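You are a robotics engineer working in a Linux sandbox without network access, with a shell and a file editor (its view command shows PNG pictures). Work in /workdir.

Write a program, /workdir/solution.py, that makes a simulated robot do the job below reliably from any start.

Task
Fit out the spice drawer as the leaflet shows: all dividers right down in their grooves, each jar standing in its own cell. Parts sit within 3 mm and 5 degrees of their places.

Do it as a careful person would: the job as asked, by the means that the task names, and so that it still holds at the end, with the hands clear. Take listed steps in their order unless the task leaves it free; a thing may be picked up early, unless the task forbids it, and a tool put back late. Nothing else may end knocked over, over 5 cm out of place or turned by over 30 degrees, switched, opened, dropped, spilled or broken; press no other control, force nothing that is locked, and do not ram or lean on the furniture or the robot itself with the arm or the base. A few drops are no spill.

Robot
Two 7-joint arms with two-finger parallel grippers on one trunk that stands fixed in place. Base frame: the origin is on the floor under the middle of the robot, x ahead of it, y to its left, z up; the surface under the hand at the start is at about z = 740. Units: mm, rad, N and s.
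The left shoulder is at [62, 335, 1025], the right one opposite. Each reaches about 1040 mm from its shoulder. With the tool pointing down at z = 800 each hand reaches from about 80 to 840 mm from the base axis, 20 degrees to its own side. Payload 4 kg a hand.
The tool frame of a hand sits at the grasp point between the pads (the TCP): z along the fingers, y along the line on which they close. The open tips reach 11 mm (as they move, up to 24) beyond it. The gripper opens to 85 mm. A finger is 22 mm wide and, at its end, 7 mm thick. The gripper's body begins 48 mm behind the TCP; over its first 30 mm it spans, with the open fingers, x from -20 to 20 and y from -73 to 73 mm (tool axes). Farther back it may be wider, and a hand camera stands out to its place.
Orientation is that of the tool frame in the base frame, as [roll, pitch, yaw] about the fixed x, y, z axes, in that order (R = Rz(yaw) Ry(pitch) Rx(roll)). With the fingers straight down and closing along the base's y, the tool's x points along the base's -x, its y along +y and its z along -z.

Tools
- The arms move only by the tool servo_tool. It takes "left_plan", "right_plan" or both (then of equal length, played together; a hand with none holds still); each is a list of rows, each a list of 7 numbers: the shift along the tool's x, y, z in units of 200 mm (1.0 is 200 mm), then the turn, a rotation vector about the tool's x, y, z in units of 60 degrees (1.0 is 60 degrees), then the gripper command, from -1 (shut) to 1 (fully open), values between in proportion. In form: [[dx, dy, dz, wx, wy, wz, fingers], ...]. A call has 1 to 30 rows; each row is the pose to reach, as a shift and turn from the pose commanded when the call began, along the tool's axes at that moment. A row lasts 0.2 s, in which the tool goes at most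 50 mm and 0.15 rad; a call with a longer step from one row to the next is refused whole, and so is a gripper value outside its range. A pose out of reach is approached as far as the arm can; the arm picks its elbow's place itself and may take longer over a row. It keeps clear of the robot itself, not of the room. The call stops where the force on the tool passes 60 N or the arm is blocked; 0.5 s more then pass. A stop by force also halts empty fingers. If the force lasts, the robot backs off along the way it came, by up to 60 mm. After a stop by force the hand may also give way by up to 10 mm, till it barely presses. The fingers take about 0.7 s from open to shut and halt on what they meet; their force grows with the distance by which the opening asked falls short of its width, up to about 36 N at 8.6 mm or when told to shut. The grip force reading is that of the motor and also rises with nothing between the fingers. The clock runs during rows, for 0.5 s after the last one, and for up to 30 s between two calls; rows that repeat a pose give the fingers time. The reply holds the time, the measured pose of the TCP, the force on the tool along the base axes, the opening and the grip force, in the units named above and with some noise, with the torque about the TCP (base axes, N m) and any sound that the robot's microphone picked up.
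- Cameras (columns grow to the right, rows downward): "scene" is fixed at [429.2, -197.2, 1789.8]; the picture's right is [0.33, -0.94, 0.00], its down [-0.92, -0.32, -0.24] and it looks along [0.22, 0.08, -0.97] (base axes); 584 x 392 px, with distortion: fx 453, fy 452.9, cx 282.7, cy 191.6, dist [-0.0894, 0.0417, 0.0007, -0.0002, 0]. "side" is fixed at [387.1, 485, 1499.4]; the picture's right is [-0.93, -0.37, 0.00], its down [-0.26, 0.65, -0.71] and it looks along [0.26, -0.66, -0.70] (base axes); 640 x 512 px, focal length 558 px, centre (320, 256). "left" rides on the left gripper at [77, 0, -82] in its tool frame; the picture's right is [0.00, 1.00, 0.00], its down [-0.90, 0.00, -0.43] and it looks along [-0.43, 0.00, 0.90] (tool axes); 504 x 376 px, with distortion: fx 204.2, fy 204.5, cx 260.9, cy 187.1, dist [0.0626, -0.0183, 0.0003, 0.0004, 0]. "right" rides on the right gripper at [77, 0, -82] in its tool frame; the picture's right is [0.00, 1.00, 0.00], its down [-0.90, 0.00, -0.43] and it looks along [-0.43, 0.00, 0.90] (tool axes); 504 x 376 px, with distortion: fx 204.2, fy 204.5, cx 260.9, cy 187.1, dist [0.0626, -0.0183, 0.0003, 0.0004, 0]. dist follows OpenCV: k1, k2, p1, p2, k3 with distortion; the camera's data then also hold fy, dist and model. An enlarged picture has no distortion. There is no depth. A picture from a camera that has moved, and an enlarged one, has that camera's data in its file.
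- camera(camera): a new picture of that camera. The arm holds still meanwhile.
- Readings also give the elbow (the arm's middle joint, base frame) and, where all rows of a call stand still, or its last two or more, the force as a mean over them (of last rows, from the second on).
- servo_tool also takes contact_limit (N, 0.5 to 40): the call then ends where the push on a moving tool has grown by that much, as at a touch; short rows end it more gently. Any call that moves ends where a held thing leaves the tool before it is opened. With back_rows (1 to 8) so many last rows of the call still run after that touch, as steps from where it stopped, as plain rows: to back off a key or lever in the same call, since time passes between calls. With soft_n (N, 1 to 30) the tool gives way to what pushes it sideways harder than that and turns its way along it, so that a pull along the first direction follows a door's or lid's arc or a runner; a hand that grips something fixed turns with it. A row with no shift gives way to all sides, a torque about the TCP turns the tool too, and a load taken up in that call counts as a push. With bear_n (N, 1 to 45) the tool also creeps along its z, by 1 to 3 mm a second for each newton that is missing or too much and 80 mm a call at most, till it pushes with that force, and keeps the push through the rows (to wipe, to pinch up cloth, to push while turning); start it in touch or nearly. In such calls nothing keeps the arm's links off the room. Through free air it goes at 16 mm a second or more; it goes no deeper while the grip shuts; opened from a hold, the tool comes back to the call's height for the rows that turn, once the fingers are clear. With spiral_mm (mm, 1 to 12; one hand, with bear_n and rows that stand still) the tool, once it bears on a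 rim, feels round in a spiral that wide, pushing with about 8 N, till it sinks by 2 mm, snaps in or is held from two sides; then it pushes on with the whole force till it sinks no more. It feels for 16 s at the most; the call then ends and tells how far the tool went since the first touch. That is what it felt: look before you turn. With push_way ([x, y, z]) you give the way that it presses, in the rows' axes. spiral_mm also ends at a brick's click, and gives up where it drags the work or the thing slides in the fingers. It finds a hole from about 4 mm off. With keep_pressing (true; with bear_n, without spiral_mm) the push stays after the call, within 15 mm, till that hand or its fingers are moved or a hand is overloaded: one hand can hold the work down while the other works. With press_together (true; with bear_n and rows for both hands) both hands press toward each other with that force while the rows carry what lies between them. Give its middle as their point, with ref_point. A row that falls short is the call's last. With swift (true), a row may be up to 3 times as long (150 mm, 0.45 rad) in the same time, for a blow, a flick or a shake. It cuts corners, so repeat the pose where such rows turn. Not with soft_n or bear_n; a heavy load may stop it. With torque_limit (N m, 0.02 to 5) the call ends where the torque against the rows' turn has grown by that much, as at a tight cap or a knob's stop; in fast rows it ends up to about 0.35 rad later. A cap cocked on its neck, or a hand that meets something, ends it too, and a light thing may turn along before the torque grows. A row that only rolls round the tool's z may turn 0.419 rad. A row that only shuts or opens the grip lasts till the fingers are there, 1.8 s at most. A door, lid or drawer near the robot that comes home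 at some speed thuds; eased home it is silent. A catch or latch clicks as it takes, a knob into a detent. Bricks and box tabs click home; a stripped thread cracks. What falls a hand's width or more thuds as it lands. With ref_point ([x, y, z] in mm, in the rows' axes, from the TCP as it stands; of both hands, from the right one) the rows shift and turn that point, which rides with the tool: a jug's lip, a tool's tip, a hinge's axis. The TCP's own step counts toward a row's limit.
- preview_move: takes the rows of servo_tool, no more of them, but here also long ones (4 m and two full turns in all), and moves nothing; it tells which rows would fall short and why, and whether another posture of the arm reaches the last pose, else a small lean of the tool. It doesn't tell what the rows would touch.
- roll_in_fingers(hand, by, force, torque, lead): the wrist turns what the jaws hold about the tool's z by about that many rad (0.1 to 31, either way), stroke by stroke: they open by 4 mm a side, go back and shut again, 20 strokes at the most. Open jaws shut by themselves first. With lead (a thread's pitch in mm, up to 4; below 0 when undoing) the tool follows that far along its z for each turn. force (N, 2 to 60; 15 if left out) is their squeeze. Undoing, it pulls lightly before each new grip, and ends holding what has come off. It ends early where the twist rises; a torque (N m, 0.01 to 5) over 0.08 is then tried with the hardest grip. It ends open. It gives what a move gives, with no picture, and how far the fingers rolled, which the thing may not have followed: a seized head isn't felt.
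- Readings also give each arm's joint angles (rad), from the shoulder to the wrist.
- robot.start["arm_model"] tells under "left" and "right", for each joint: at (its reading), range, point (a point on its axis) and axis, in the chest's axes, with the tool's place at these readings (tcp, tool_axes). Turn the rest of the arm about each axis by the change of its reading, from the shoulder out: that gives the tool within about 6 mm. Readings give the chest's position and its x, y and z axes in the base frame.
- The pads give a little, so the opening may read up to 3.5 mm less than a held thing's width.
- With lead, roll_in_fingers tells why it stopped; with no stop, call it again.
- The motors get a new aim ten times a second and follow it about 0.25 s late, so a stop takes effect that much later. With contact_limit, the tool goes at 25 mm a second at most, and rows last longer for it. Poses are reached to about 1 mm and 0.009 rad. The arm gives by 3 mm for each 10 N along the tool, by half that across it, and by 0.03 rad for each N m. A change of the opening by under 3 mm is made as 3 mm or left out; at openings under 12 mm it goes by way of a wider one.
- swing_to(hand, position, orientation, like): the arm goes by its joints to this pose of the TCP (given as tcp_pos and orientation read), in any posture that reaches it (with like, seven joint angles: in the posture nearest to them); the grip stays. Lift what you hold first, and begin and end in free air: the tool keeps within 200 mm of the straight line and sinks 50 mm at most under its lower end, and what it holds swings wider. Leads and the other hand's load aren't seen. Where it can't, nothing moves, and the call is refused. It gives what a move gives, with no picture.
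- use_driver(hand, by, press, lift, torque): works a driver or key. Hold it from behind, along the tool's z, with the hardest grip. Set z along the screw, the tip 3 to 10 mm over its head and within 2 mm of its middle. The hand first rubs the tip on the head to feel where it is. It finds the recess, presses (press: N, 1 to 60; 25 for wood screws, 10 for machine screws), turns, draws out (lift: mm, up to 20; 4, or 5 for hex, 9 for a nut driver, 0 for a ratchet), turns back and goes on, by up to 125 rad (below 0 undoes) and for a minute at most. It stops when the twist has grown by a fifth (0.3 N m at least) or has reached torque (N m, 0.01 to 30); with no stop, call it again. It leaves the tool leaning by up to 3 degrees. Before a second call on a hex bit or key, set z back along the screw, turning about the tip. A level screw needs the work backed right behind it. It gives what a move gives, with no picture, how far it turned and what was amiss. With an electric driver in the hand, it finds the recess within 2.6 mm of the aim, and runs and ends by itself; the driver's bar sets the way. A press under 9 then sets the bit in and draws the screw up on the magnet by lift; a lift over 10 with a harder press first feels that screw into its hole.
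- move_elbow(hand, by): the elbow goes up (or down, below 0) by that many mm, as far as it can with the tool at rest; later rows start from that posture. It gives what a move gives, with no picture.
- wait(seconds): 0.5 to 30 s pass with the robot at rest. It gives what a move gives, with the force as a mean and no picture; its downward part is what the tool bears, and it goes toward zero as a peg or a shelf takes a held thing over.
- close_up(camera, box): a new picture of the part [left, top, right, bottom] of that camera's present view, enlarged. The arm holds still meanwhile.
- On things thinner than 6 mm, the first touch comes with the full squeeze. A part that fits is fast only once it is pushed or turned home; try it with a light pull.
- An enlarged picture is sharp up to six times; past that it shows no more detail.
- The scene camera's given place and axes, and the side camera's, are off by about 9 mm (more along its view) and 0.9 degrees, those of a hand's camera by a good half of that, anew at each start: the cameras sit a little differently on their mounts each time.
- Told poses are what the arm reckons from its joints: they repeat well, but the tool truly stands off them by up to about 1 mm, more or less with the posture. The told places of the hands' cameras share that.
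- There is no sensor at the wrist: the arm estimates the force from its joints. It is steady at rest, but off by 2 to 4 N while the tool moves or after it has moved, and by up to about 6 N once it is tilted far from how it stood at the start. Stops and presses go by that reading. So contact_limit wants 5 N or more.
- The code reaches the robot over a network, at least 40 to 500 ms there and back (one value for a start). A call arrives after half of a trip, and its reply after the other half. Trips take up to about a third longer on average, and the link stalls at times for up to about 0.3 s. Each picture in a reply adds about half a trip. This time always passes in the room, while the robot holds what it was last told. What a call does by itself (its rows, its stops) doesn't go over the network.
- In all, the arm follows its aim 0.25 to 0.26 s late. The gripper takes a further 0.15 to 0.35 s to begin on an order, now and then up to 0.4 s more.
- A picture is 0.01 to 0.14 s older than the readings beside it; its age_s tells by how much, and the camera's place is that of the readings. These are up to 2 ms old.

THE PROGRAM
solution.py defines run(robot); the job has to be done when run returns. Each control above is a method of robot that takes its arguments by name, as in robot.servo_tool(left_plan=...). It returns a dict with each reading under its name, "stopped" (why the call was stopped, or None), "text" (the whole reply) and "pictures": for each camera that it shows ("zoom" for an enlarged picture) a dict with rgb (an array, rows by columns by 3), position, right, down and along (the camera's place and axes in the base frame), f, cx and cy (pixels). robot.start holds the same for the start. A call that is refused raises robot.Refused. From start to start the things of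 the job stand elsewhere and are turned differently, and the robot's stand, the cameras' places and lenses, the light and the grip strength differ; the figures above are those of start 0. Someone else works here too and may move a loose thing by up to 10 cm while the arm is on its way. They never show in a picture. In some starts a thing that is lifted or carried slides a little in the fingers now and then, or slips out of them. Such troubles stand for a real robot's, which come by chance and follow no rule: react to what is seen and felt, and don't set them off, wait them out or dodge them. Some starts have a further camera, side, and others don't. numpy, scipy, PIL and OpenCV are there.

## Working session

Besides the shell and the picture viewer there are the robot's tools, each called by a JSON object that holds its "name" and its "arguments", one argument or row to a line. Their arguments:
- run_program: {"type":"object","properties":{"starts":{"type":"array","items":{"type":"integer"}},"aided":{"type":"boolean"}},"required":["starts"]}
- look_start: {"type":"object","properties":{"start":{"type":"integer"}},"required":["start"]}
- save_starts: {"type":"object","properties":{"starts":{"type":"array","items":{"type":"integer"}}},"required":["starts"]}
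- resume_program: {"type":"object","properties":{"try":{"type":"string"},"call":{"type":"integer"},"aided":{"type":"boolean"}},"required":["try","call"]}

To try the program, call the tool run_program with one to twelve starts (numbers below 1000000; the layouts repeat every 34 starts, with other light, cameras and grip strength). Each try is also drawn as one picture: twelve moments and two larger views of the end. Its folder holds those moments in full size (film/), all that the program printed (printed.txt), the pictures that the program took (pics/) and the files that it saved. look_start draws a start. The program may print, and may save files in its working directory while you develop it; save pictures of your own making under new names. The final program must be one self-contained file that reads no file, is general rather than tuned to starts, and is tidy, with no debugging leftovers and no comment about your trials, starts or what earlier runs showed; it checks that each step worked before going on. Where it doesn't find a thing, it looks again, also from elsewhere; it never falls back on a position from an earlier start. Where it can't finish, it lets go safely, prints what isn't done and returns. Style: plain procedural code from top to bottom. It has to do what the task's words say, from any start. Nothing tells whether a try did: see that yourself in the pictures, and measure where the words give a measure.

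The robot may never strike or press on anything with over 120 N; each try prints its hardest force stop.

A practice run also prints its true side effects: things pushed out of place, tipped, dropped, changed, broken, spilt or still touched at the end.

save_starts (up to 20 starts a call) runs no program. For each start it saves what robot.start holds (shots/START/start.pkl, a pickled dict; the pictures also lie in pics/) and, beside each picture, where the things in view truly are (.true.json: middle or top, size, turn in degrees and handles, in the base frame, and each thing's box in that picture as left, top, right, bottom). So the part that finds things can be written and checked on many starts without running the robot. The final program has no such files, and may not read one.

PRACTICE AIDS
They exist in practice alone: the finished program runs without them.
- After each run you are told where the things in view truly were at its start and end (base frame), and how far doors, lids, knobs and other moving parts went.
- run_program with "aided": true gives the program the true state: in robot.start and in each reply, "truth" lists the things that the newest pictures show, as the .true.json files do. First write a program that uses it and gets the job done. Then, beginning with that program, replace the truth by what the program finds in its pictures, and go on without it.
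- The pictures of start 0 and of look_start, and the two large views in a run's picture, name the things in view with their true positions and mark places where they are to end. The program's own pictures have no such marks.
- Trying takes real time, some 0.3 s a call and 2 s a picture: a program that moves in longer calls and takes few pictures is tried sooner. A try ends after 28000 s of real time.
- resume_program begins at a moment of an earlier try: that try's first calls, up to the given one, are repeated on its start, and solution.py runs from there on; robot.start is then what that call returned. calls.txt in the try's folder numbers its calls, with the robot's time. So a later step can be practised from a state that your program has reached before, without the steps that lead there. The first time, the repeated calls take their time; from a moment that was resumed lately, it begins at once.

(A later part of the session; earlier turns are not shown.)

```bash
cd /workdir && cat src/d_find.py
```

```text
# ---------------------------------------------------------------- finding things

def look(job, camera, around=None, radius=0.0):
    """A new view from a camera, enlarged to what lies within `radius` mm of the point `around` if that is given."""
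    if around is None:
        reply = job["robot"].camera(camera=camera)
    else:
        lens = job["lens"][camera]
        lens = {**lens, "pose": told_pose(job, camera) @ lens["pose"] @ job["mount"][camera]}
        size = np.array(lens["inside"].shape[::-1])
        half = size * min(0.5, radius * lens["f"][0] / np.linalg.norm(around - lens["pose"][:3, 3]) / size[0])
        middle = np.clip(project(lens, around), half, size - half)
        reply = job["robot"].close_up(camera=camera, box=[int(value) for value in (*middle - half, *middle + half)])
    picture = reply["pictures"][camera if around is None else "zoom"]
    dbg_pic(job, camera, picture, reply)  #DBG
    hands = [part for hand in HANDS for part in gripper_boxes(told_pose(job, hand), width_of(job, hand))]
    return make_view(picture, job["mount"][camera], hands)


def see_drawer(job, view, slack=(10, 10, 2, 0.005, 0.005, 0.05), boxes=()):
    """The drawer's pose in a view, or None: first where it was last, then around there, then anywhere."""
    model, last = drawer_model(job["fitted"]), job["drawer"]
    fits, rounds = [], []
    if last is not None:
        pose, share = fit_pose([view], model, last, slack, boxes)
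        if share > 0.85:
            dbg_drawer(job, pose, share)  #DBG
            return pose
        rounds = [(last @ grid(spread(30, 6), spread(30, 6), z, 0, 0, spread(0.06, 0.03)), 6, 0.8)
                  for z in sorted(spread(slack[2], 6), key=abs)]
    rounds.append((grid(np.arange(400, 900, 12), spread(400, 12), MAT_Z, 0, 0, spread(np.pi, 0.087)), 12, 0.7))
    for poses, step, enough in rounds:
        if all(merit < enough for _, merit in fits):
            found = search([view], model, poses, np.array([0.7, 0.7, 0.3, 0, 0, 0.004]) * step, step)
            fits += fits_among([view], model, found, slack, boxes)
    pose, merit = fits_among([view], model, [max(fits, key=lambda fit: fit[1])[0]], slack, boxes)[0]
    dbg_drawer(job, pose, merit)  #DBG
    return pose if merit > 0.65 else None


def align_to_drawer(job, view, boxes=()):
    """Corrects a distant view's camera pose so that it has the drawer where that is known to be."""
    seen = see_drawer(job, view, (15, 15, 15, 0.01, 0.01, 0.05), boxes)
    if seen is None or gap_between(seen, job["drawer"])[0] > 60:
        return False
    view["pose"] = job["drawer"] @ inverse(seen) @ view["pose"]
    return True


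def level(drawer):
    x, y, rim = apply(drawer, (0, 0, WALL_TOP))
    return upright(x, y, np.clip(rim - WALL_TOP, MAT_Z - 2.5, MAT_Z + 2.5), yaw_of(drawer))


def over_drawer(job):
    return apply(job["drawer"], (0, 0, WALL_TOP))


def find_drawer(job):
    """Finds the drawer roughly with the scene camera or, failing that, from above with either hand."""
    for camera in ("scene", *HANDS):
        for hand in HANDS:
            park(job, hand)
        if camera in HANDS:
            go_empty(job, camera, viewing_pose(camera, np.array([650, 0, MAT_Z]), 0, 0.5, 420))
        seen = see_drawer(job, look(job, camera), (15, 15, 15, 0.01, 0.01, 0.05))
        if seen is not None:
            job["drawer"] = level(seen)
            return
    raise Setback("the drawer is not to be seen")


def measure_drawer(job, hand):
    """Takes the drawer's pose from close above it. Returns the view."""
    go_empty(job, hand, viewing_pose(hand, over_drawer(job), 0, 0.4, 240))
    view = look(job, hand)
    seen = see_drawer(job, view)
    if seen is None:
        raise Setback("the drawer is not where it was")
    job["drawer"] = level(seen)
    return view


def calibrate(job, hand):
    """Finds how a hand's camera sits on its mount, from several views of the drawer."""
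    views, poses, model = [], [], drawer_model(job["fitted"])
    park(job, OTHER[hand])
    for heading, lean, distance in ((0, 25, 260), (80, 5, 215), (-10, 0, 200), (-100, 15, 215), (-60, 40, 215)):
        heading, lean = np.radians([SIDE[hand] * heading, lean])
        go_empty(job, hand, viewing_pose(hand, over_drawer(job), heading, lean, distance))
        view = look(job, hand)
        seen = see_drawer(job, view, (15, 15, 18, 0.012, 0.012, 0.05))
        if seen is not None:
            views.append(view)
            poses.append(seen)
            job["drawer"] = level(seen)
    if len(views) < 4:
        raise Setback(f"the {hand} camera does not see the drawer well")
    mount, drawer, miss = solve_mount(views, poses, model, job["drawer"])
    dbg("mount", hand, six(mount), six(drawer), miss)  #DBG
    if miss > 1.0:
        raise Setback(f"the views of the {hand} camera do not agree")
    job["mount"][hand], job["drawer"] = mount, level(drawer)
    job["calibrated"].add(hand)


def things_about(job, but=None):
    """All known parts as (kind, pose), without the loose one at `but`."""
    return ([(kind, job["drawer"] @ place) for kind, place in job["fitted"]]
            + [(kind, pose) for kind, pose in job["loose"] if pose is not but])


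def steps_left(job):
    """The places that are still empty, in the leaflet's order."""
    return [(kind, place) for kind in KINDS for place in places_of(kind)
            if not any(name == kind and np.allclose(seat, place) for name, seat in job["fitted"])]


def missing_kinds(job):
    kinds = [kind for kind in KINDS for _ in places_of(kind)]
    for kind, _ in things_about(job):
        kinds.remove(kind)
    return kinds


def obstacles(job, but=None):
    return drawer_boxes(job["drawer"]) + [part_box(*thing) for thing in things_about(job, but)]


def in_the_open(job, kind, poses, leeway=0.0):
    """Those of the poses in which a part would not lie inside something that is known."""
    least = (14 if kind in JARS else 0.5) - leeway
    return poses[clearance(poses, body_points(kind), obstacles(job)) > least]


def standing_guesses(job, views, kind, middle):
    """Likely poses of a part that stands on the mat around `middle`."""
    step, turns = (7, 0) if kind in JARS else (9, spread(np.pi / 2, 0.07))
    top = job["drawer"][2, 3] + height_of(kind)
    poses = grid(middle[0] + spread(220, step), middle[1] + spread(220, step), top, 0, 0, turns)
    outside = np.abs(apply(inverse(job["drawer"]), poses[:, :3, 3])[:, :2]) > (HALF_U + 20, HALF_V + 20)
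    wander = np.array([15 if kind in LENGTH else 6, 6, 1, 0, 0, 0.04])
    return search(views, model_of(kind), poses[outside.any(1)], wander, step, keep=3 * len(places_of(kind)))


def fallen_guesses(job, views, kind, middle):
    """Likely poses of a part that lies in any way around `middle`: jars by their colour, dividers by a long edge."""
    centre = upright(*middle[:2], job["drawer"][2, 3])
    if kind in JARS:
        spots = combined(centre, grid(spread(240, 9), spread(240, 9), np.arange(4, 150, 9), 0, 0, 0))
        votes = sum(colour_mask(view, kind)[pixel_index(view, project(view, spots[:, :3, 3]))] for view in views)
        spots = spots[(votes >= 2) & (distances(spots[:, :3, 3], obstacles(job)) > 8)]
        spots = spots[::1 + len(spots) // 4000]
        axes = combined(grid(0, 0, 0, 0, 0, np.arange(0, 6.28, 0.35)), grid(0, 0, 0, 0, np.arange(0, 3.2, 0.39), 0))
        poses, wander = combined(spots, axes, frame((0, 0, 20))), (6, 6, 6, 0.2, 0.2, 0)
    else:
        edge = {**model_of(kind), "edges": np.array(line((-100, 0, 0), (100, 0, 0), spacing=16))}
        starts = combined(centre, grid(0, 0, 0, 0, 0, spread(np.pi / 2, 0.065)),
                          grid(spread(160, 40), spread(220, 9), np.arange(6, 120, 14), 0, 0, 0))
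        edges = [search(views, edge, starts @ frame(turn=(0, slope, 0)), np.array([15, 5, 8, 0, 0.06, 0.04]), 8, keep=40)
                 for slope in spread(0.45, 0.11)]
        rolls = grid(spread(40, 20), 0, 0, np.arange(0, 6.28, 0.26), 0, 0)
        poses, wander = combined(np.concatenate(edges), rolls), (12, 3, 3, 0.15, 0.02, 0.02)
    poses = in_the_open(job, kind, poses, 3)
    return search(views, model_of(kind), poses, np.array(wander), 6, keep=25) if len(poses) else poses


def note_parts(job, views, middle, guess_with):
    """Adds the missing parts that the views show at the guessed poses to the loose ones."""
    for kind in dict.fromkeys(missing_kinds(job)):
        model, flip = model_of(kind), frame((0, 0, -height_of(kind)), (np.pi, 0, 0))
        shifts = grid(spread(PITCH, PITCH) if kind in LENGTH else 0, 0, 0, 0, 0, 0)
        poses = combined(guess_with(job, views, kind, middle), shifts)
        if guess_with is fallen_guesses:
            poses = combined(poses, [np.eye(4), flip])
        while kind in missing_kinds(job):
            slack = (4, 4, 3, 0.06, 0.06 if kind in JARS else 0.02, 0.03)
            fits = fits_among(views, model, in_the_open(job, kind, poses, 2), slack, obstacles(job))
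            fits = [(pose, merit) for pose, merit in fits if merit > 0.3 and len(in_the_open(job, kind, pose[None]))]
            for fit in fits[:3 if guess_with is fallen_guesses else 1]: dbg_part(job, "found" if fit is fits[0] and fit[1] >= 0.62 else "   not", kind, *fit)  #DBG
            if not fits or fits[0][1] < 0.62:
                break
            job["loose"].append((kind, fits[0][0]))
            poses = np.array([pose for pose, _ in fits])


def views_around(job, hand, point):
    """Three views of a point by one hand, from different sides, and from other ones after each setback."""
    park(job, OTHER[hand])
    views, swerve = [], 0.3 * np.sin(2 * job["setbacks"])
    for heading, lean in ((-0.9, 0.7), (0.9, 0.7), (0, 0.25)):
        go_empty(job, hand, viewing_pose(hand, point, SIDE[hand] * (heading + swerve), lean, 300, 0.2))
        views.append(look(job, hand))
    return views


def drawer_views(job, hand):
    """Two views of the drawer and what is in it: from above by this hand, and slantwise by the other."""
    watch(job, OTHER[hand])
    views = [measure_drawer(job, hand), look(job, OTHER[hand], over_drawer(job), 230)]
    if not align_to_drawer(job, views[1]):
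        raise Setback("the other hand does not see the drawer")
    return views


def misfit(job, views, kind, place):
    """How far a part is from its place in these views, in mm at its worst end; infinite if it doesn't show there."""
    model, want = model_of(kind), job["drawer"] @ place
    model["edges"] = model["edges"][model["edges"][:, 0, 2] > (-25 if kind in JARS else -1)]
    hidden = drawer_boxes(job["drawer"]) + [part_box(name, job["drawer"] @ seat) for name, seat in job["fitted"]
                                            if not np.allclose(seat, place)]
    slack = (2, 2, 3, 0.003, 0.003, 0.003) if kind in JARS else (0.5, 0.5, 3, 0.003, 0.02, 0.003)
    pose, merit = fits_among(views, model, [want], slack, hidden)[0]
    ends = [(end * LENGTH.get(kind, 0) / 2, 0, 0) for end in (-1, 1)]
    dbg("  misfit", kind, six(inverse(want) @ pose), merit)  #DBG
    return np.abs(apply(inverse(want) @ pose, ends) - ends).max() if merit > 0.5 else np.inf


def survey(job):
    """Finds all parts: standing beside the drawer, or else in their places, or else lying anywhere."""
    job["loose"], looked = [], []
    for hand in HANDS:
        middle = apply(job["home"], (0, 0, 40)) + (0, SIDE[hand] * 290, 0)
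        if missing_kinds(job):
            looked.append((views_around(job, hand, middle), middle))
            note_parts(job, *looked[-1], standing_guesses)
    if missing_kinds(job):
        hand = HANDS[job["setbacks"] % 2]
        views = drawer_views(job, hand)
        for kind, place in steps_left(job):
            if kind in missing_kinds(job) and misfit(job, views, kind, place) < SEATED:
                job["fitted"].append((kind, place))
    if missing_kinds(job):
        looked.insert(0, (views_around(job, hand, over_drawer(job)), over_drawer(job)))
        for views, middle in looked:
            note_parts(job, views, middle, fallen_guesses)
    for hand, aside in product(HANDS, (560, 150)):
        middle = apply(job["home"], (0, 0, 20)) + (-100, SIDE[hand] * aside, 0)
        if missing_kinds(job) and job["setbacks"] > 1:
            note_parts(job, views_around(job, hand, middle), middle, fallen_guesses)


def look_closely(job, hand, part):
    """Measures a loose part, and checks the jars that stand by it, with the hand's camera. Returns its new pose."""
    view = look(job, hand)
    for index, (kind, pose) in enumerate(job["loose"]):
        if pose is part or kind in JARS and gap_between(pose, part)[0] < 130:
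            slack = (3, 3, 1, 0.003, 0.003, 0.003) if kind in JARS else (1, 2.5, 1, 0.005, 0.003, 0.015)
            seen, merit = fits_among([view], model_of(kind), [pose], slack, obstacles(job, pose))[0]
            dbg_part(job, "close" if pose is part else "  by", kind, seen, merit)  #DBG
            if pose is part:
                if merit < 0.5:
                    raise Setback(f"the {kind} part is not where it was")
                found = seen
                job["loose"][index] = kind, seen
    return found


def locate_held(job, views):
    """Measures how the part sits in the fingers, where it may have slid and turned. Returns its pose."""
    (kind, held), tool = job["held"], told_pose(job, job["holder"])
    model, pads, closing = model_of(kind), tool @ frame((0, 0, 10)), np.abs(held[1, :3])
    slack = np.r_[3 - 2 * closing, 0.005 + 0.025 * closing]
    slips = combined(pads, grid(spread(16, 4), 0, np.arange(-12, 33, 4), 0, spread(0.6, 0.035), 0),
                     inverse(pads) @ tool @ held)
    guesses = search(views, model, slips, np.r_[3 - 2.5 * closing, 0.002 + 0.02 * closing], 4)
    kept, moved = (fits_among(views, model, poses, slack, obstacles(job))[0] for poses in ([tool @ held], guesses))
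    pose, merit = moved if moved[1] > kept[1] + 0.03 else kept
    dbg_held(job, job["holder"], kind, tool @ held, pose, kept[1], moved[1])  #DBG
    if merit < 0.45:
        raise Setback("it is not clear how the part sits in the fingers")
    job["held"] = kind, inverse(tool) @ pose
    return pose


def measure_held(job, hand):
    """Measures the drawer, and the part that is held over it, with the cameras of both hands. Returns its pose."""
    kind, pose = job["held"][0], told_pose(job, hand) @ job["held"][1]
    own, hidden = look(job, hand), [part_box(kind, pose)]
    drawer = see_drawer(job, own, boxes=hidden)
    if drawer is None:
        raise Setback("the drawer is not where it was")
    job["drawer"] = level(drawer)
    watch(job, OTHER[hand])
    slantwise = look(job, OTHER[hand], (over_drawer(job) + middle_of(kind, pose)) / 2, 250)
    if not align_to_drawer(job, slantwise, hidden):
        raise Setback("the other hand does not see the drawer")
    return locate_held(job, [own, slantwise])
```

```bash
cd /workdir && cat src/e_plan.py; cat dev/t_plan.py
```

```text
# ---------------------------------------------------------------- planning

def tips_at(position, lean, width, heading=0.0):
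    """The tool's pose that has the ends of the fingers, shut to `width`, at this position."""
    return hand_pose(position, heading, lean) @ frame((0, 0, -tip_depth(width)))


@lru_cache
def top_grips(kind):
    """Ways to hold a part for putting it in, the best first, each as its cost and the tool's pose in the part's frame."""
    offsets = {"long": {0: 0, -54: 9, 54: 9, -27: 7, 27: 7, -76: 18, 76: 18},
               "short": {27: 0, -27: 2, -81: 18, 81: 18}}.get(kind, {0: 0})
    sinks = {19: 0, 13: 12} if kind in JARS else {36: 0, 30: 6, 24: 12, 16: 22, 11: 30}
    leans = {0: 18, 10: 9, 15: 4, 20: 0, 25: 3, 30: 8, 35: 15, 40: 23, 45: 33}
    grips, width = [], width_in(kind, np.eye(4))
    for lean, sink, offset in product(leans, sinks, offsets):
        angle = np.radians(lean)
        grip = tips_at((offset + sink * np.tan(angle) / 2, 0, -sink), angle, width)
        if apply(grip, [(-20, 0, -50), (-38, 0, -85)])[:, 2].min() > 12:
            grips.append((leans[lean] + sinks[sink] + offsets[offset], grip))
    return sorted(grips, key=lambda grip: grip[0])


@lru_cache
def side_grips(kind):
    """Ways to hold a part that lies, likewise: a divider by its long edges, a jar by its lower half."""
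    if kind in JARS:
        side, width = frame((0, 0, -64), (0, np.pi / 2, 0)), 2 * JAR_RADIUS
        offsets, sinks = (0, -10), {14: 0, 8: 5, 3: 14}
    else:
        side, width = frame((0, 0, -DIVIDER_HEIGHT / 2), (np.pi / 2, 0, 0)), DIVIDER_HEIGHT
        offsets, sinks = spread(LENGTH[kind] / 2 - 20, 13.5), {20: 0, 11: 4, 2.8: 14}
    grips = []
    for lean, sink, offset, heading in product(spread(0.7, 0.23), sinks, offsets, (0, np.pi)):
        grip = side @ tips_at((offset, 0, 11 * abs(np.sin(lean)) - sink), lean, width, heading)
        grips.append((sinks[sink] + 0.15 * abs(offset) + (60 if sink < 5 else 20) * abs(lean), grip))
    return sorted(grips, key=lambda grip: grip[0])


@lru_cache
def turns_of(kind):
    """The turns about its upright that leave a part's shape as it is."""
    return grid(0, 0, 0, 0, 0, np.radians(np.arange(0, 360, 15 if kind in JARS else 180)))


def best_turn(job, hand, kind, grip, pose, boxes, opened_by):
    """The cost, and the turn of a part at `pose`, with which a grip suits the hand best; None if none does."""
    tools, best = pose @ turns_of(kind) @ grip, None
    lift, ground = max(CLEAR_Z - lowest_of(kind, pose), 20), min(job["drawer"][2, 3], lowest_of(kind, pose) + 1)
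    boxes = [*boxes, box(np.eye(4), (0, -2000, 0), (2000, 2000, ground - GRAZE))]
    points = np.concatenate([gripper_points(width_in(kind, grip) + more) for more in (0, opened_by)])
    costs = 0.02 * wrist_distance(hand, tools) + np.abs(yaw_of(tools)) + 30 * np.abs(tools[:, 2, 1])
    costs[~(reachable(hand, tools) & reachable(hand, raised(tools, lift)))] = np.inf
    for index in np.argsort(costs):
        if costs[index] < (best[0] if best else np.inf):
            room = clearance(np.array([backed_off(tools[index], by) for by in (0, 20, 45)]), points, boxes).min()
            cost = costs[index] + 4 * max(0, 5.5 - room) + 15 * sum(
                gap_between(tools[index], tool)[0] < 12 and gap_between(tools[index], tool)[1] < 0.2
                for tool in job["failed"])
            if room > 1.5 and (best is None or cost < best[0]):
                best = cost, turns_of(kind)[index]
    return best


def plan_direct(job, kind, part, place):
    """The easiest way for one hand to take a part to its place, or None."""
    boxes, best = obstacles(job, part), None
    for (cost, grip), hand in product(top_grips(kind), HANDS):
        cost += 12 * is_across(job, hand, part)
        if best is None or cost + 20 < best["cost"]:
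            pick = best_turn(job, hand, kind, grip, part, boxes, PICK_PLAY)
            put = pick and best_turn(job, hand, kind, grip, job["drawer"] @ place, boxes, 8)
            if put and (best is None or cost + put[0] + pick[0] < best["cost"]):
                best = {"cost": cost + put[0] + pick[0], "hand": hand, "kind": kind, "part": part,
                        "grip": pick[1] @ grip, "goal": place @ put[1] @ inverse(pick[1])}
    return best


def is_across(job, hand, part):
    return SIDE[hand] * (part - job["drawer"])[1, 3] < -60


def hands_apart(kind, first, second):
    """How far two hands on one part stay from each other, while the second comes and the first goes."""
    openings = [width_in(kind, grip) + HANDOVER_PLAY for grip in (first, second)]
    coming, going = (combined(grip, grid(0, 0, (0, -25, -50), 0, 0, 0)) for grip in (second, first))
    return min(clearance(coming, gripper_points(openings[1]), gripper_boxes(first, openings[0])).min(),
               clearance(going, gripper_points(openings[0]), gripper_boxes(second, openings[1])).min())


def plan_meeting(job, giver, kind, first, second):
    """The cost, and the part's pose over the drawer, at which the other hand best takes it over; or None."""
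    taker = OTHER[giver]
    slants = np.array([hand_pose((0, 0, 0), *angles)
                       for angles in product(spread(1.6, 0.2), spread(0.9, 0.15), spread(0.9, 0.15))])
    poses = slants[slants[:, 2, 2] < -0.55] @ inverse(second)
    poses = poses[(poses @ first)[:, 2, 2] < -0.55]
    poses[:, :3, 3] -= middle_of(kind, poses)
    poses[:, 2, 3] += CLEAR_Z + 15 - lowest_of(kind, poses)
    shifts = grid((0, -50, -100), spread(60, 60), 0, 0, 0, 0)
    poses = combined(frame(job["drawer"][:3, 3] * (1, 1, 0)), shifts, poses)
    gives, takes = poses @ first, poses @ second
    apart = SIDE[giver] * (wrist_of(gives) - wrist_of(takes))[:, 1]
    costs = (0.05 * np.linalg.norm((middle_of(kind, poses) - job["drawer"][:3, 3])[:, :2], axis=1) - 0.05 * apart
             + sum(60 * (1 + tools[:, 2, 2]) ** 2 + 3 * yaw_of(tools) ** 2 for tools in (gives, takes)))
    fine = apart > 220
    for hand, tools in ((giver, gives), (taker, takes)):
        fine &= reachable(hand, tools) & reachable(hand, tools @ frame((0, 0, -110)))
        fine[fine] = apply(tools[fine], gripper_points(OPEN))[:, :, 2].min(1) > CLEAR_Z - 10
    return (costs[fine].min(), poses[fine][costs[fine].argmin()]) if fine.any() else None


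def plan_handover(job, kind, part, place):
    """The easiest way for one hand to lift a part that lies, and for the other to take it over and put it in."""
    boxes, options, upside_down = obstacles(job, part), [], frame((0, 0, -height_of(kind)), (np.pi, 0, 0))
    grips = side_grips(kind) + [(cost, upside_down @ grip) for cost, grip in top_grips(kind)[:60]]
    for giver in HANDS:
        picks, puts = [], []
        for cost, grip in grips:
            pick = best_turn(job, giver, kind, grip, part, boxes, PICK_PLAY)
            picks += [(cost + pick[0] + 12 * is_across(job, giver, part), pick[1] @ grip)] if pick else []
        for cost, grip in top_grips(kind):
            put = best_turn(job, OTHER[giver], kind, grip, job["drawer"] @ place, boxes, 8)
            puts += [(cost + put[0], turn @ grip, place @ put[1] @ inverse(turn))
                     for turn in (turns_of(kind)[::3 if kind in JARS else 1] if put else ())]
        options += [(pick[0] + put[0], giver, pick[1], *put[1:]) for pick, put in product(picks, puts)]
    plans = []
    for cost, giver, first, second, goal in sorted(options, key=lambda option: option[0])[:3000]:
        meeting = hands_apart(kind, first, second) > 10 and plan_meeting(job, giver, kind, first, second)
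        if meeting:
            plans.append({"cost": 100 + cost + meeting[0], "hand": giver, "kind": kind, "part": part, "grip": first,
                          "meeting": meeting[1], "second": second, "goal": goal})
        if len(plans) == 30:
            break
    return min(plans, key=lambda plan: plan["cost"], default=None)


def is_astray(job, kind, pose):
    """Whether a loose part does not simply stand on the mat."""
    return pose[2, 2] < np.cos(0.08) or lowest_of(kind, pose) > job["drawer"][2, 3] + 6


def plan_step(job, kind, place):
    """The easiest way to fill a place with a loose part of its kind, or None. One that is astray goes first."""
    parts = [part for name, part in job["loose"] if name == kind]
    astray = [part for part in parts if is_astray(job, kind, part)]
    for planner, some in ((plan_direct, astray), (plan_handover, astray), (plan_direct, parts)):
        plans = [plan for plan in (planner(job, kind, part, place) for part in some) if plan]
        if plans:
            return min(plans, key=lambda plan: plan["cost"])
    return None


def cost_of_rest(job):
    """The cost of the hardest step that is left, and much more for each step that can't be done."""
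    job, costs, hopeless = {**job, "fitted": list(job["fitted"])}, [0], 0
    for kind, place in steps_left(job):
        plan = plan_step(job, kind, place)
        hopeless += plan is None
        if plan:
            costs.append(plan["cost"])
            job["loose"] = [(name, pose) for name, pose in job["loose"] if pose is not plan["part"]]
            job["fitted"].append((kind, place))
    return max(costs) + 100 * hopeless


def drawer_outline():
    along, u, v = np.linspace(-1, 1, 13), HALF_U + WALL, HALF_V + WALL
    points = [*product(along * u, [v]), *product((-u, u), along * HALF_V),
              *product(along * PANEL_HALF, (PANEL_BACK, PANEL_FRONT)), (0, PANEL_FRONT - 22)]
    return np.array([(x, y, 45) for x, y in points])


def plan_drawer(job):
    """Where the drawer should stand for the rest of the job: as it is, or nearer the robot and between the racks."""
    cost, best = cost_of_rest(job), job["drawer"]
    racks = [part_box(*thing) for thing in job["stands"]]
    for distance in range(0, 136, 15):
        if cost < 56 + 0.1 * distance:
            break
        stands = [frame((-distance, aside, 0)) @ job["drawer"] for aside in (0, -10, 10, -20, 20, -30, 30)]
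        stand = max(stands, key=lambda pose: min(clearance(pose, drawer_outline(), racks), 32))
        if gap_between(stand, job["drawer"])[0] > 12 and stand[0, 3] > job["home"][0, 3] - 140:
            trial = cost_of_rest({**job, "drawer": stand}) + 6 + 0.1 * distance
            if trial < cost:
                cost, best = trial, stand
    return best
from lib import *
def jobof(s):
    ts=things(s); loose=[(t['name'].split()[0],upright(*t['centre'][:2],t['foot_top_z'][1],np.radians(t['yaw']))) for t in ts if t['name'].split()[0] in KINDS]
    return dict(drawer=tdrawer(ts),home=tdrawer(ts),loose=loose,stands=list(loose),fitted=[],failed=[])
def one(s):
    job=jobof(s); t0=time.time(); D0=job['drawer']; D=plan_drawer(job); job['drawer']=D; out=[]
    for kind,place in steps_left(job):
        p=plan_step(job,kind,place)
        if not p: out.append('----'); continue
        job['loose']=[x for x in job['loose'] if x[1] is not p['part']]; job['fitted'].append((kind,place))
        t=apply(p['grip'],(0,0,tip_depth(width_in(kind,p['grip']))))
        out.append(p['hand'][0]+str(round(np.degrees(angles_of(p['grip'])[1])))+(f'/{-t[2]:.0f}' if round(-t[2]) not in (36,19) else '')+('!' if p['cost']>56 else ''))
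    return f"{s} {D0[0,3]:.0f} {np.degrees(yaw_of(D0)):.0f} pull {(D-D0)[:2,3].round()} {' '.join(out)} t{time.time()-t0:.0f}"
if __name__=='__main__':
    from multiprocessing import Pool
    with Pool(2) as P: print('\n'.join(P.map(one,range(34))))
```

```bash
cd /workdir && cat src/g_job.py; cat dev/dbg.py dev/lib.py dev/t_fall.py dev/plain.py dev/ed.py sh.sh dev/lastpics.py dev/logv.py
```

```text
# ---------------------------------------------------------------- the drawer

def plan_push(job, way):
    """The hand, its pose and its opening with which two fingers against a wall slide the drawer along `way`."""
    sides = [job["drawer"] @ upright(0, 0, WALL_TOP - 15, quarter * np.pi / 2) for quarter in range(4)]
    ahead = int(np.argmax([side[:3, 0] @ way for side in sides]))
    behind = (ahead + 2) % 4
    inner, opening = (HALF_V, OPEN) if ahead % 2 else (HALF_U, 52.0)
    outer = -PANEL_FRONT if behind == 3 else inner + WALL
    options = []
    for hand, face, lean, flip in product(HANDS, (inner, -outer), (0, 0.15, 0.3), (0, np.pi)):
        pose = sides[ahead] @ hand_pose((face - 11 - 15 * lean - PUSH_GAP, 0, 0), flip, lean)
        pose = pose @ frame((0, 0, -tip_depth(opening)))
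        ends = pose, frame(way) @ pose
        room = min(clearance(pose, gripper_points(opening), obstacles(job)),
                   clearance(ends[1], gripper_points(opening), [part_box(*part) for part in job["loose"]]))
        if room > 3 and reachable(hand, raised(np.array(ends), 40)).all():
            options.append((wrist_distance(hand, pose) + 400 * lean + 100 * (face < 0), hand, pose, opening))
    if not options:
        raise Setback("no hand can slide the drawer")
    return min(options, key=lambda option: option[0])[1:] + (sides[ahead][:3, 0],)


def slide_drawer(job, stand, tolerance):
    """Slides the drawer over the mat to within `tolerance` of a stand."""
    for _ in range(5):
        way = (stand - job["drawer"])[:3, 3] * (1, 1, 0)
        if np.linalg.norm(way) < tolerance:
            return
        hand, pose, opening, ahead = plan_push(job, way)
        along = way @ ahead * ahead
        aside = (way - along) * min(1, 0.3 * np.linalg.norm(along) / (np.linalg.norm(way - along) + 1e-6))
        park(job, OTHER[hand])
        before = job["drawer"]
        measure_drawer(job, hand)
        if gap_between(before, job["drawer"])[0] < 4:
            go_empty(job, hand, raised(pose, 40))
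            set_jaws(job, hand, opening)
            if not try_move(job, hand, pose, step=10, contact_limit=10):
                touching = frame((PUSH_GAP + 1) * ahead) @ pose
                try_move(job, hand, touching, frame(along + aside) @ touching, step=5, contact_limit=30)
                move(job, hand, frame(-5 * ahead) @ told_pose(job, hand))
                job["drawer"] = frame((told_pose(job, hand) - pose)[:3, 3] * (1, 1, 0)) @ job["drawer"]
            move(job, hand, within_reach(hand, raised(job["aim"][hand], 60)), step=15)
            measure_drawer(job, hand)
    raise Setback("the drawer does not slide to where it should")


# ---------------------------------------------------------------- fitting a part

def grips(job, hand, kind, grip):
    """Whether the fingers have halted at the width of the part."""
    return -3.6 < width_of(job, hand) - width_in(kind, grip) < 3


def is_holding(job):
    return job["holder"] is not None and grips(job, job["holder"], *job["held"])


def close_on(job, hand, kind, part, grip):
    """Brings the open jaws round a part and shuts them. If that fails, the same grip is shunned from then on."""
    tool = part @ grip
    job["failed"].append(tool)
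    move(job, hand, tool, step=10, contact_limit=10)
    set_jaws(job, hand, 0)
    if not grips(job, hand, kind, grip):
        raise Setback("the fingers have missed the part")
    job["failed"].pop()
    shift = (inverse(told_pose(job, hand)) @ tool)[:3, 3] * (1, 0, 1)
    job["holder"], job["held"] = hand, (kind, frame(shift) @ inverse(grip))


def pick_up(job, plan):
    """Takes a loose part, looking on the way down whether it is still there, and lifts it off."""
    hand, kind, part, grip = (plan[key] for key in ("hand", "kind", "part", "grip"))
    (park if is_across(job, hand, part) or is_astray(job, kind, part) else watch)(job, OTHER[hand])
    go_empty(job, hand, within_reach(hand, backed_off(part @ grip, 110)))
    part = look_closely(job, hand, part)
    set_jaws(job, hand, width_in(kind, grip) + PICK_PLAY)
    settle(job, hand, backed_off(part @ grip, 55))
    part = look_closely(job, hand, part)
    close_on(job, hand, kind, part, grip)
    job["loose"], job["taken_from"] = [(name, pose) for name, pose in job["loose"] if pose is not part], part
    move(job, hand, raised(part @ grip, 25), step=12)


def hand_over(job, plan):
    """Passes the held part, above the drawer, to the other hand, which takes it by its top."""
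    giver, taker, kind, grip = plan["hand"], OTHER[plan["hand"]], plan["kind"], plan["second"]
    move(job, giver, *way_to(job, giver, plan["meeting"] @ plan["grip"]))
    go_empty(job, taker, plan["meeting"] @ grip @ frame((0, 0, -110)))
    set_jaws(job, taker, width_in(kind, grip) + HANDOVER_PLAY)
    part = locate_held(job, [look(job, hand) for hand in HANDS])
    if hands_apart(kind, inverse(job["held"][1]), grip) < 4 or not reachable(taker, part @ grip):
        raise Setback("the other hand cannot take the part as it is held")
    settle(job, taker, part @ grip @ frame((0, 0, -60)))
    close_on(job, taker, kind, locate_held(job, [look(job, hand) for hand in HANDS]), grip)
    set_jaws(job, giver, width_of(job, giver) + HANDOVER_PLAY)
    move(job, giver, job["aim"][giver] @ frame((0, 0, -90)), step=15)
    park(job, giver)
    watch(job, giver)


def seat_for(job, hand, goal):
    """The hand's pose at which the part, as it now sits in the fingers, is home."""
    kind, held = job["held"]
    seat = job["drawer"] @ goal @ inverse(held)
    if (clearance(seat, gripper_points(width_in(kind, held)), obstacles(job)) < -1
            or abs(yaw_of(seat)) > MAX_HEADING + 0.5 or wrist_distance(hand, raised(seat, ENTRY)) > WRIST_REACH + 12):
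        raise Setback("the part cannot be put in as it is held")
    return seat


def line_up(job, hand, goal):
    """Brings the held part exactly over its place, just above the drawer's rim."""
    kind, was_close = job["held"][0], False
    ends = [(end * LENGTH.get(kind, 0) / 2, 0, -height_of(kind)) for end in (-1, 1)]
    for _ in range(6):
        pose = measure_held(job, hand)
        seat = seat_for(job, hand, goal)
        miss = np.abs(apply(inverse(job["drawer"] @ goal) @ pose, ends) - ends)
        job["aim"][hand] = told_pose(job, hand)
        if miss[:, :2].max() > 8:
            high = raised(seat, CLEAR_Z - MAT_Z - FLOOR)
            move(job, hand, raised(job["aim"][hand], max(0, CLEAR_Z - apply(pose, ends)[:, 2].min())), high, step=20)
            was_close = False
            continue
        settle(job, hand, raised(seat, ENTRY + 7), apply(job["held"][1], ends))
        if was_close:
            return
        was_close = True
    raise Setback("the part does not come to rest over its place")


def press_home(job, hand, seat):
    """Pushes the held part down until it bears. Returns whether it is then home."""
    for aside in (0, 0, 1, -1):
        across = frame(aside * seat[:3, 1])
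        try_move(job, hand, across @ raised(seat, -9), step=5, contact_limit=13)
        short_by = (told_pose(job, hand) - seat)[2, 3]
        dbg("  pressed", short_by)  #DBG
        if short_by < 2.5 or not is_holding(job):
            break
    return short_by < 3.5 and is_holding(job)


def put_in(job, hand, goal):
    """Lowers the held part into its place, checking that it has entered before it is pushed on."""
    kind = job["held"][0]
    for _ in range(4):
        line_up(job, hand, goal)
        try_move(job, hand, raised(job["aim"][hand], -19 if kind in LENGTH else -27), step=2.5, contact_limit=20)
        pose = measure_held(job, hand)
        offset = inverse(job["drawer"] @ goal) @ pose
        dbg("  mouth", six(offset))  #DBG
        if offset[2, 3] < ENTRY - 4 and np.linalg.norm(offset[:2, 3]) < 4 and offset[2, 2] > np.cos(0.035):
            job["aim"][hand] = told_pose(job, hand)
            seat = seat_for(job, hand, goal)
            if press_home(job, hand, seat):
                return
        rise = job["drawer"][2, 3] + FLOOR + ENTRY + 25 - (told_pose(job, hand) @ job["held"][1])[2, 3] + height_of(kind)
        move(job, hand, raised(told_pose(job, hand), rise), step=10)
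    raise Setback("the part does not go home")


def let_go(job, hand):
    """Opens the jaws a little and draws them off what they are round."""
    try_move(job, hand, raised(told_pose(job, hand), 0.5))
    set_jaws(job, hand, min(OPEN, width_of(job, hand) + 9))
    if job["holder"] == hand:
        job["holder"] = job["held"] = None
    try_move(job, hand, backed_off(job["aim"][hand], 55), step=15)


def put_down(job):
    """Stands the held part where one of its kind stood, or else lays it where it was taken from or where it is."""
    hand, (kind, held) = job["holder"], job["held"]
    spots = np.array([pose for name, pose in job["stands"] if name == kind]).reshape(-1, 4, 4)
    spots = sorted(in_the_open(job, kind, spots, -12), key=lambda spot: gap_between(spot, job["taken_from"])[0])
    for spot in [*spots, job["taken_from"]]:
        choice = best_turn(job, hand, kind, inverse(held), spot, obstacles(job), 8)
        if choice:
            above = raised(spot @ choice[1] @ inverse(held), 35)
            if not try_move(job, hand, *way_to(job, hand, above)):
                settle(job, hand, above)
            break
    height = lowest_of(kind, told_pose(job, hand) @ held) - TABLE_Z
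    try_move(job, hand, raised(job["aim"][hand], -height - 5), step=5, contact_limit=10)
    let_go(job, hand)


def fit_part(job, kind, place):
    """Fills one place with a loose part of its kind."""
    plan = plan_step(job, kind, place)
    if plan is None:
        raise Setback(f"no {kind} part can be taken to its place")
    job["tag"] = "pick " + kind; dbg_plan(job, plan)  #DBG
    pick_up(job, plan)
    if "meeting" in plan:
        job["tag"] = "pass " + kind  #DBG
        hand_over(job, plan)
    hand = job["holder"]
    job["tag"] = "held " + kind  #DBG
    above = raised(seat_for(job, hand, plan["goal"]), CLEAR_Z - MAT_Z - FLOOR)
    dbg_inject(job, hand, kind, above)  #DBG
    move(job, hand, *way_to(job, hand, above))
    put_in(job, hand, plan["goal"])
    let_go(job, hand)
    job["tag"] = "after " + kind  #DBG
    if misfit(job, drawer_views(job, hand), kind, place) > SEATED:
        raise Setback(f"the {kind} part does not sit in its place")
    job["fitted"].append((kind, place))
    job["setbacks"] = 0
    dbg_seated(job, kind, place)  #DBG


# ---------------------------------------------------------------- the job

def new_job(robot):
    job = {"robot": robot, "now": robot.start, "jaws": dict.fromkeys(HANDS, OPEN), "setbacks": 0, "failed": [],
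           "drawer": None, "home": None, "stands": [], "loose": [], "fitted": [], "holder": None, "held": None,
           "mount": dict.fromkeys((*HANDS, "scene"), np.eye(4)), "calibrated": set(),
           "lens": {hand: make_view(robot.start["pictures"][hand]) for hand in HANDS}}
    job["aim"] = {hand: told_pose(job, hand) for hand in HANDS}
    for hand in HANDS:
        job["lens"][hand]["pose"] = inverse(job["aim"][hand]) @ job["lens"][hand]["pose"]
    dbg_start(job)  #DBG
    return job


def clear_hands(job):
    """Puts down what is held, and takes both hands off the work and out to the sides."""
    if not is_holding(job):
        job["holder"] = job["held"] = None
    for hand in HANDS:
        if hand != job["holder"] and job["jaws"][hand] < OPEN:
            let_go(job, hand)
            park(job, hand)
    if job["holder"] is not None:
        put_down(job)
    for hand in HANDS:
        park(job, hand)


def take_stock(job):
    """Finds the drawer and all parts afresh."""
    job["tag"] = "find"  #DBG
    find_drawer(job)
    job["tag"] = "calib"  #DBG
    if len(job["calibrated"]) == len(HANDS):
        measure_drawer(job, HANDS[job["setbacks"] % 2])
    for hand in HANDS:
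        if hand not in job["calibrated"]:
            calibrate(job, hand)
    if job["home"] is None:
        job["home"] = job["drawer"]
    job["tag"] = "survey"  #DBG
    survey(job)
    dbg("missing", missing_kinds(job))  #DBG
    job["stands"] += [(kind, pose) for kind, pose in job["loose"] if not is_astray(job, kind, pose)
                      and all(gap_between(pose, other)[0] > 20 for _, other in job["stands"])]


def check_drawer(job):
    """Looks from both sides whether every part sits in its place. One that doesn't is to be fitted again."""
    job["tag"] = "check"  #DBG
    doubtful = job["fitted"]
    for hand in HANDS:
        if doubtful:
            views = drawer_views(job, hand)
            doubtful = [step for step in doubtful if misfit(job, views, *step) > SEATED]
    if doubtful:
        job["fitted"] = [step for step in job["fitted"] if all(step is not other for other in doubtful)]
        raise Setback("not every part sits in its place")


def fit_out(job):
    """Does what is left of the job."""
    job["tag"] = "slide"  #DBG
    if not any(is_astray(job, *part) for part in job["loose"]):
        slide_drawer(job, plan_drawer(job), 8)
    while steps_left(job):
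        fit_part(job, *steps_left(job)[0])
    job["tag"] = "back"  #DBG
    slide_drawer(job, job["home"], 25)
    check_drawer(job)


def run(robot):
    job = new_job(robot)
    for _ in range(30):
        try:
            clear_hands(job)
            if job["setbacks"] > 5:
                break
            take_stock(job)
            fit_out(job)
            clear_hands(job)
            print("The drawer is fitted out.")
            dbg_dump(job)  #DBG
            return
        except (Setback, robot.Refused) as trouble:
            print(f"Setback: {trouble}.")
            dbg_trouble(job)  #DBG
            job["setbacks"] += 1
    left = [kind if kind in JARS else kind + " divider" for kind, _ in steps_left(job)]
    print("Not done:", ", ".join(left) or "the drawer is not back at its stand")
    dbg_dump(job)  #DBG

import pickle
LOG, SEEN = [], {}
def dbg(*a):
    print(*[np.round(x, 2).tolist() if isinstance(x, (np.ndarray, float, np.floating)) else x for x in a])
def six(p):
    return np.r_[p[:3, 3], np.degrees(turn_of(p))]
def dbg_move(job, hand, poses, options):
    r = job["now"]; p = told_pose(job, hand); e = inverse(poses[-1]) @ p
    extra = {k: v for k, v in r.items() if k not in job["robot"].start and "joints allow" not in k and "mean force" not in k and "stopped" not in k and k not in ("pictures", "truth")}
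    dbg("   mv", hand[0], r["time"], np.round(p[:3, 3], 1), "hlc", np.round(np.degrees(angles_of(p))).astype(int), "err", np.round(p[:3, 3] - poses[-1][:3, 3], 1), np.round(turn_of(e) * 1000).astype(int), "F", r[hand + "_contact_force"], "w", r[hand + "_gripper_width"], "q", np.round(r[hand + "_joint angles"], 1), options.get("contact_limit", ""), (r["stopped"] or "")[:70], str(extra or "")[:200])
    if "truth" in r: job["truth"] = r["truth"]; dbg_track(job)
def dbg_pic(job, camera, picture, reply):
    if "truth" in reply: job["truth"] = reply["truth"]; dbg_track(job)
    LOG.append(dict(camera=camera, pic=picture, time=job["now"]["time"], tag=job.get("tag"), truth=reply.get("truth"), mount=job["mount"].get(camera), tool={h: told_pose(job, h) for h in HANDS}, width={h: width_of(job, h) for h in HANDS}, drawer=job.get("drawer"), fitted=list(job["fitted"]), loose=list(job["loose"]), held=job.get("held"), holder=job.get("holder")))
    print("   pic", len(LOG) - 1, camera, job.get("tag"))
def dbg_dump(job):
    pickle.dump(LOG, open("log.pkl", "wb")); print("END", job["now"]["time"]); print(" " * 3000)
def dbg_start(job):
    job["truth"] = job["robot"].start.get("truth"); job["dice"] = np.random.default_rng(int(abs(job["now"]["left_tcp_pos"][0]) * 10) + SALT)
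def dbg_trouble(job):
    print("TROUBLE", job["now"]["time"], job.get("tag")); pickle.dump(LOG, open("log.pkl", "wb"))
INJECT, SALT = {}, 0
def dbg_inject(job, hand, kind, above):
    key = "jar" if kind in JARS else kind
    n = job.setdefault("count", {}); n[key] = n.get(key, 0) + 1
    due = job.setdefault("due", {k: int(job["dice"].integers(1, 4)) for k in ("long", "short", "jar")})
    if key in INJECT and n[key] == due[key]:
        path = way_to(job, hand, above); k = job["dice"].uniform(0, 1) * (len(path) - 1); i = int(k)
        stop = frame((k - i) * (path[i + 1] - path[i])[:3, 3]) @ path[i]
        move(job, hand, *path[:i + 1], stop); set_jaws(job, hand, width_of(job, hand) + 8); set_jaws(job, hand, 0)
        print("INJECTED", kind, round(k / (len(path) - 1), 2)); raise Setback("injected drop")
def true_near(job, kind, c):
    ts = [t for t in job.get("truth") or [] if t["name"].startswith(kind)]
    return min(ts, key=lambda t: np.linalg.norm(t["centre"] - c), default=None)
def true_err(job, kind, pose):
    t = true_near(job, kind, middle_of(kind, pose))
    if t is None: return ""
    return "true " + str(np.round((t["centre"] - middle_of(kind, pose)) @ pose[:3, :3], 1).tolist()) + f" tilt {t['tilt']}"
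def dbg_drawer(job, pose, share):
    if pose is None: return dbg("  drawer none")
    t = [t for t in job.get("truth") or [] if t["name"] == "spice drawer"]
    err = six(inverse(upright(*t[0]["centre"][:2], MAT_Z, np.radians(t[0]["yaw"])) @ frame((0, 20, 0))) @ pose) if t else ""
    dbg("  drawer", share, "vs last", np.round(six(inverse(job["drawer"]) @ pose), 1) if job["drawer"] is not None else "", "vs true", np.round(err, 1) if t else "")
def dbg_part(job, what, kind, pose, share):
    dbg(" ", what, kind, np.round(six(pose), 1), share, true_err(job, kind, pose))
def dbg_held(job, hand, kind, was, pose, kept, moved):
    dbg("  held", kind, "change", np.round(six(inverse(was) @ pose), 1), kept, moved, true_err(job, kind, pose))
def dbg_plan(job, plan):
    g = plan["grip"]
    dbg("==", plan["kind"], plan["hand"], "cost", plan["cost"], "tips", np.round(apply(g, (0, 0, tip_depth(width_in(plan["kind"], g))))), "hlc", np.round(np.degrees(angles_of(plan["part"] @ g))), *(["MEET", *[np.round(np.r_[(plan["meeting"] @ x)[:3, 3], np.degrees(angles_of(plan["meeting"] @ x))]) for x in (g, plan["second"])]] if "meeting" in plan else []))
def dbg_seated(job, kind, place):
    dbg("SEATED", kind, job["now"]["time"], true_err(job, kind, job["drawer"] @ place))
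def dbg_track(job):
    held = job.get("held")
    for t in job["truth"]:
        c = np.array(t["centre"], float)
        if held and t["name"].startswith(held[0]):
            want = told_pose(job, job["holder"]) @ held[1] @ frame((0, 0, -height_of(held[0]) / 2))
            if np.linalg.norm(want[:3, 3] - c) < 30:
                d = apply(inverse(want), c); tilt = np.degrees(np.arccos(min(1, want[2, 2])))
                if np.linalg.norm(d) > 3.5 or abs(t["tilt"] - tilt) > 2: dbg("   !INHAND", t["name"], np.round(d, 1), "tilt", t["tilt"])
                SEEN.setdefault(t["name"], []).append(c)
                continue
        old = SEEN.setdefault(t["name"], [])
        if not any(np.linalg.norm(o - c) < 3.5 for o in old):
            if old and (("divider" not in t["name"]) or len(old) >= (3 if "long" in t["name"] else 4)): dbg("   !CHANGED", t["name"], t["centre"], "yaw", t["yaw"], "tilt", t["tilt"], t["foot_top_z"], "from", min(old, key=lambda o: np.linalg.norm(o - c)))
            old.append(c)
import sys,pickle,time,glob,json
sys.path.insert(0,'/workdir/dev')
src=''.join(open(f).read() for f in sorted(glob.glob('/workdir/src/*.py')))
exec(compile(src,'SRC','exec')); exec(open('/workdir/dev/dbg.py').read())
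from mont import mont
from truth import things
np.set_printoptions(precision=2,suppress=True,linewidth=200)
def tdrawer(ts):
    t=[t for t in ts if t['name']=='spice drawer'][0]
    return upright(*t['centre'][:2],MAT_Z,np.radians(t['yaw']))@frame((0,20,0))
def draw(view,items,scale=2):
    im=cv2.resize(np.clip(view['image'],0,255).astype(np.uint8)[:,:,::-1],None,fx=scale,fy=scale,interpolation=cv2.INTER_CUBIC).copy()
    for model,pose,col in items:
        spin,seen=facing(view,model,pose[None]); p=apply(pose@spin[0],model['edges'][seen[0],0])
        p=p[in_sight(view,p,[(pose@a,b,c,d) for a,b,c,d in model['boxes']])]
        for x,y in (project(view,p)+0.5)*scale-0.5: cv2.circle(im,(int(round(x)),int(round(y))),1 if scale>1 else 0,col,-1)
    return im
def load(run): return pickle.load(open(f'/workdir/runs/{run}/log.pkl','rb'))
def view_of(e):
    hands=[p for h in HANDS for p in gripper_boxes(e['tool'][h],e['width'][h])]
    return make_view(e['pic'],e['mount'],hands)
def tparts(ts):
    return [(t['name'].split()[0],upright(*t['centre'][:2],t['centre'][2]+height_of(t['name'].split()[0])/2,np.radians(t['yaw']))) for t in ts if t['name'].split()[0] in KINDS and t['tilt']<2]
def crop(view,im,pt,r,scale):
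    x,y=((project(view,pt)+0.5)*scale).astype(int); im=np.pad(im,((r,r),(r,r),(0,0))); x=np.clip(x,0,im.shape[1]-2*r); y=np.clip(y,0,im.shape[0]-2*r)
    return im[y:y+2*r,x:x+2*r]
from lib import *
import lib
ims=[]
for run in sys.argv[2:]:
    run=run.split('/')[-1]; L=load(run); print('==',run)
    idx=[i for i,e in enumerate(L) if e['tag']=='drop' and e['camera']!='scene']
    if len(idx)<9: continue
    e=L[idx[0]]
    job=dict(drawer=e['drawer'],fitted=e['fitted'],loose=e['loose'],truth=L[idx[0]-1]['truth'])
    kind=missing_kinds(job)[0]
    ts=[t for t in job['truth'] if t['tilt']>3]; c=np.array(ts[0]['centre']) if ts else over_drawer(job)
    mids=[over_drawer(job)+(0,290,-40),over_drawer(job)+(0,-290,-40),over_drawer(job)]
    k=int(np.argmin([np.linalg.norm(m-c) for m in mids])); vs=[view_of(L[i]) for i in idx[3*k:3*k+3]]
    t=time.time(); n=len(job['loose'])
    note_parts(job,vs,mids[k],fallen_guesses); print(round(time.time()-t))
    ims.append(draw(vs[2],[(model_of(kk),p,(0,255,0)) for kk,p in job['loose'][n:]],1))
mont(ims,3,f'/workdir/tmp/{sys.argv[1]}.png')

def sub(p,a,b):
    p='/workdir/'+p; s=open(p).read(); assert a in s,(p,a); open(p,'w').write(s.replace(a,b))
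def between(p,a,b,new):
    p='/workdir/'+p; s=open(p).read(); i=s.index(a); j=s.index(b,i) if b else len(s); open(p,'w').write(s[:i]+new+s[j:])
#!/bin/sh
grep -v "^ *$" /workdir/runs/$1/printed.txt | grep -vE "^   (pic|mv)" | sed 's/, /,/g' | cut -c1-${2:-150}
import sys,pickle,cv2,numpy as np
sys.path.insert(0,'/workdir/dev'); from mont import mont
ims=[]
for a in sys.argv[2:]:
    run,*idx=a.split(':'); L=pickle.load(open(f'/workdir/runs/{run}/log.pkl','rb'))
    for i in idx:
        e=L[int(i)]; im=e['pic']['rgb'][:,:,::-1].copy(); cv2.putText(im,f"{run} {int(i)%len(L)} {e['tag']}",(3,14),0,0.5,(0,255,255),1); ims.append(im)
mont(ims,int(sys.argv[1]),'/workdir/tmp/a.png')
import sys,pickle,cv2,numpy as np
sys.path.insert(0,'/workdir/dev'); from mont import mont
run=sys.argv[1]; L=pickle.load(open(f'/workdir/runs/{run}/log.pkl','rb'))
if len(sys.argv)==2:
    print([(i,e['camera'][0],e['tag']) for i,e in enumerate(L)]); sys.exit()
ims=[]
for i in sys.argv[3:]:
    e=L[int(i)]; im=e['pic']['rgb'][:,:,::-1].copy(); cv2.putText(im,f"{i} {e['tag']}",(3,14),0,0.5,(0,255,255),1); ims.append(im)
mont(ims,int(sys.argv[2]),'/workdir/tmp/a.png')
```

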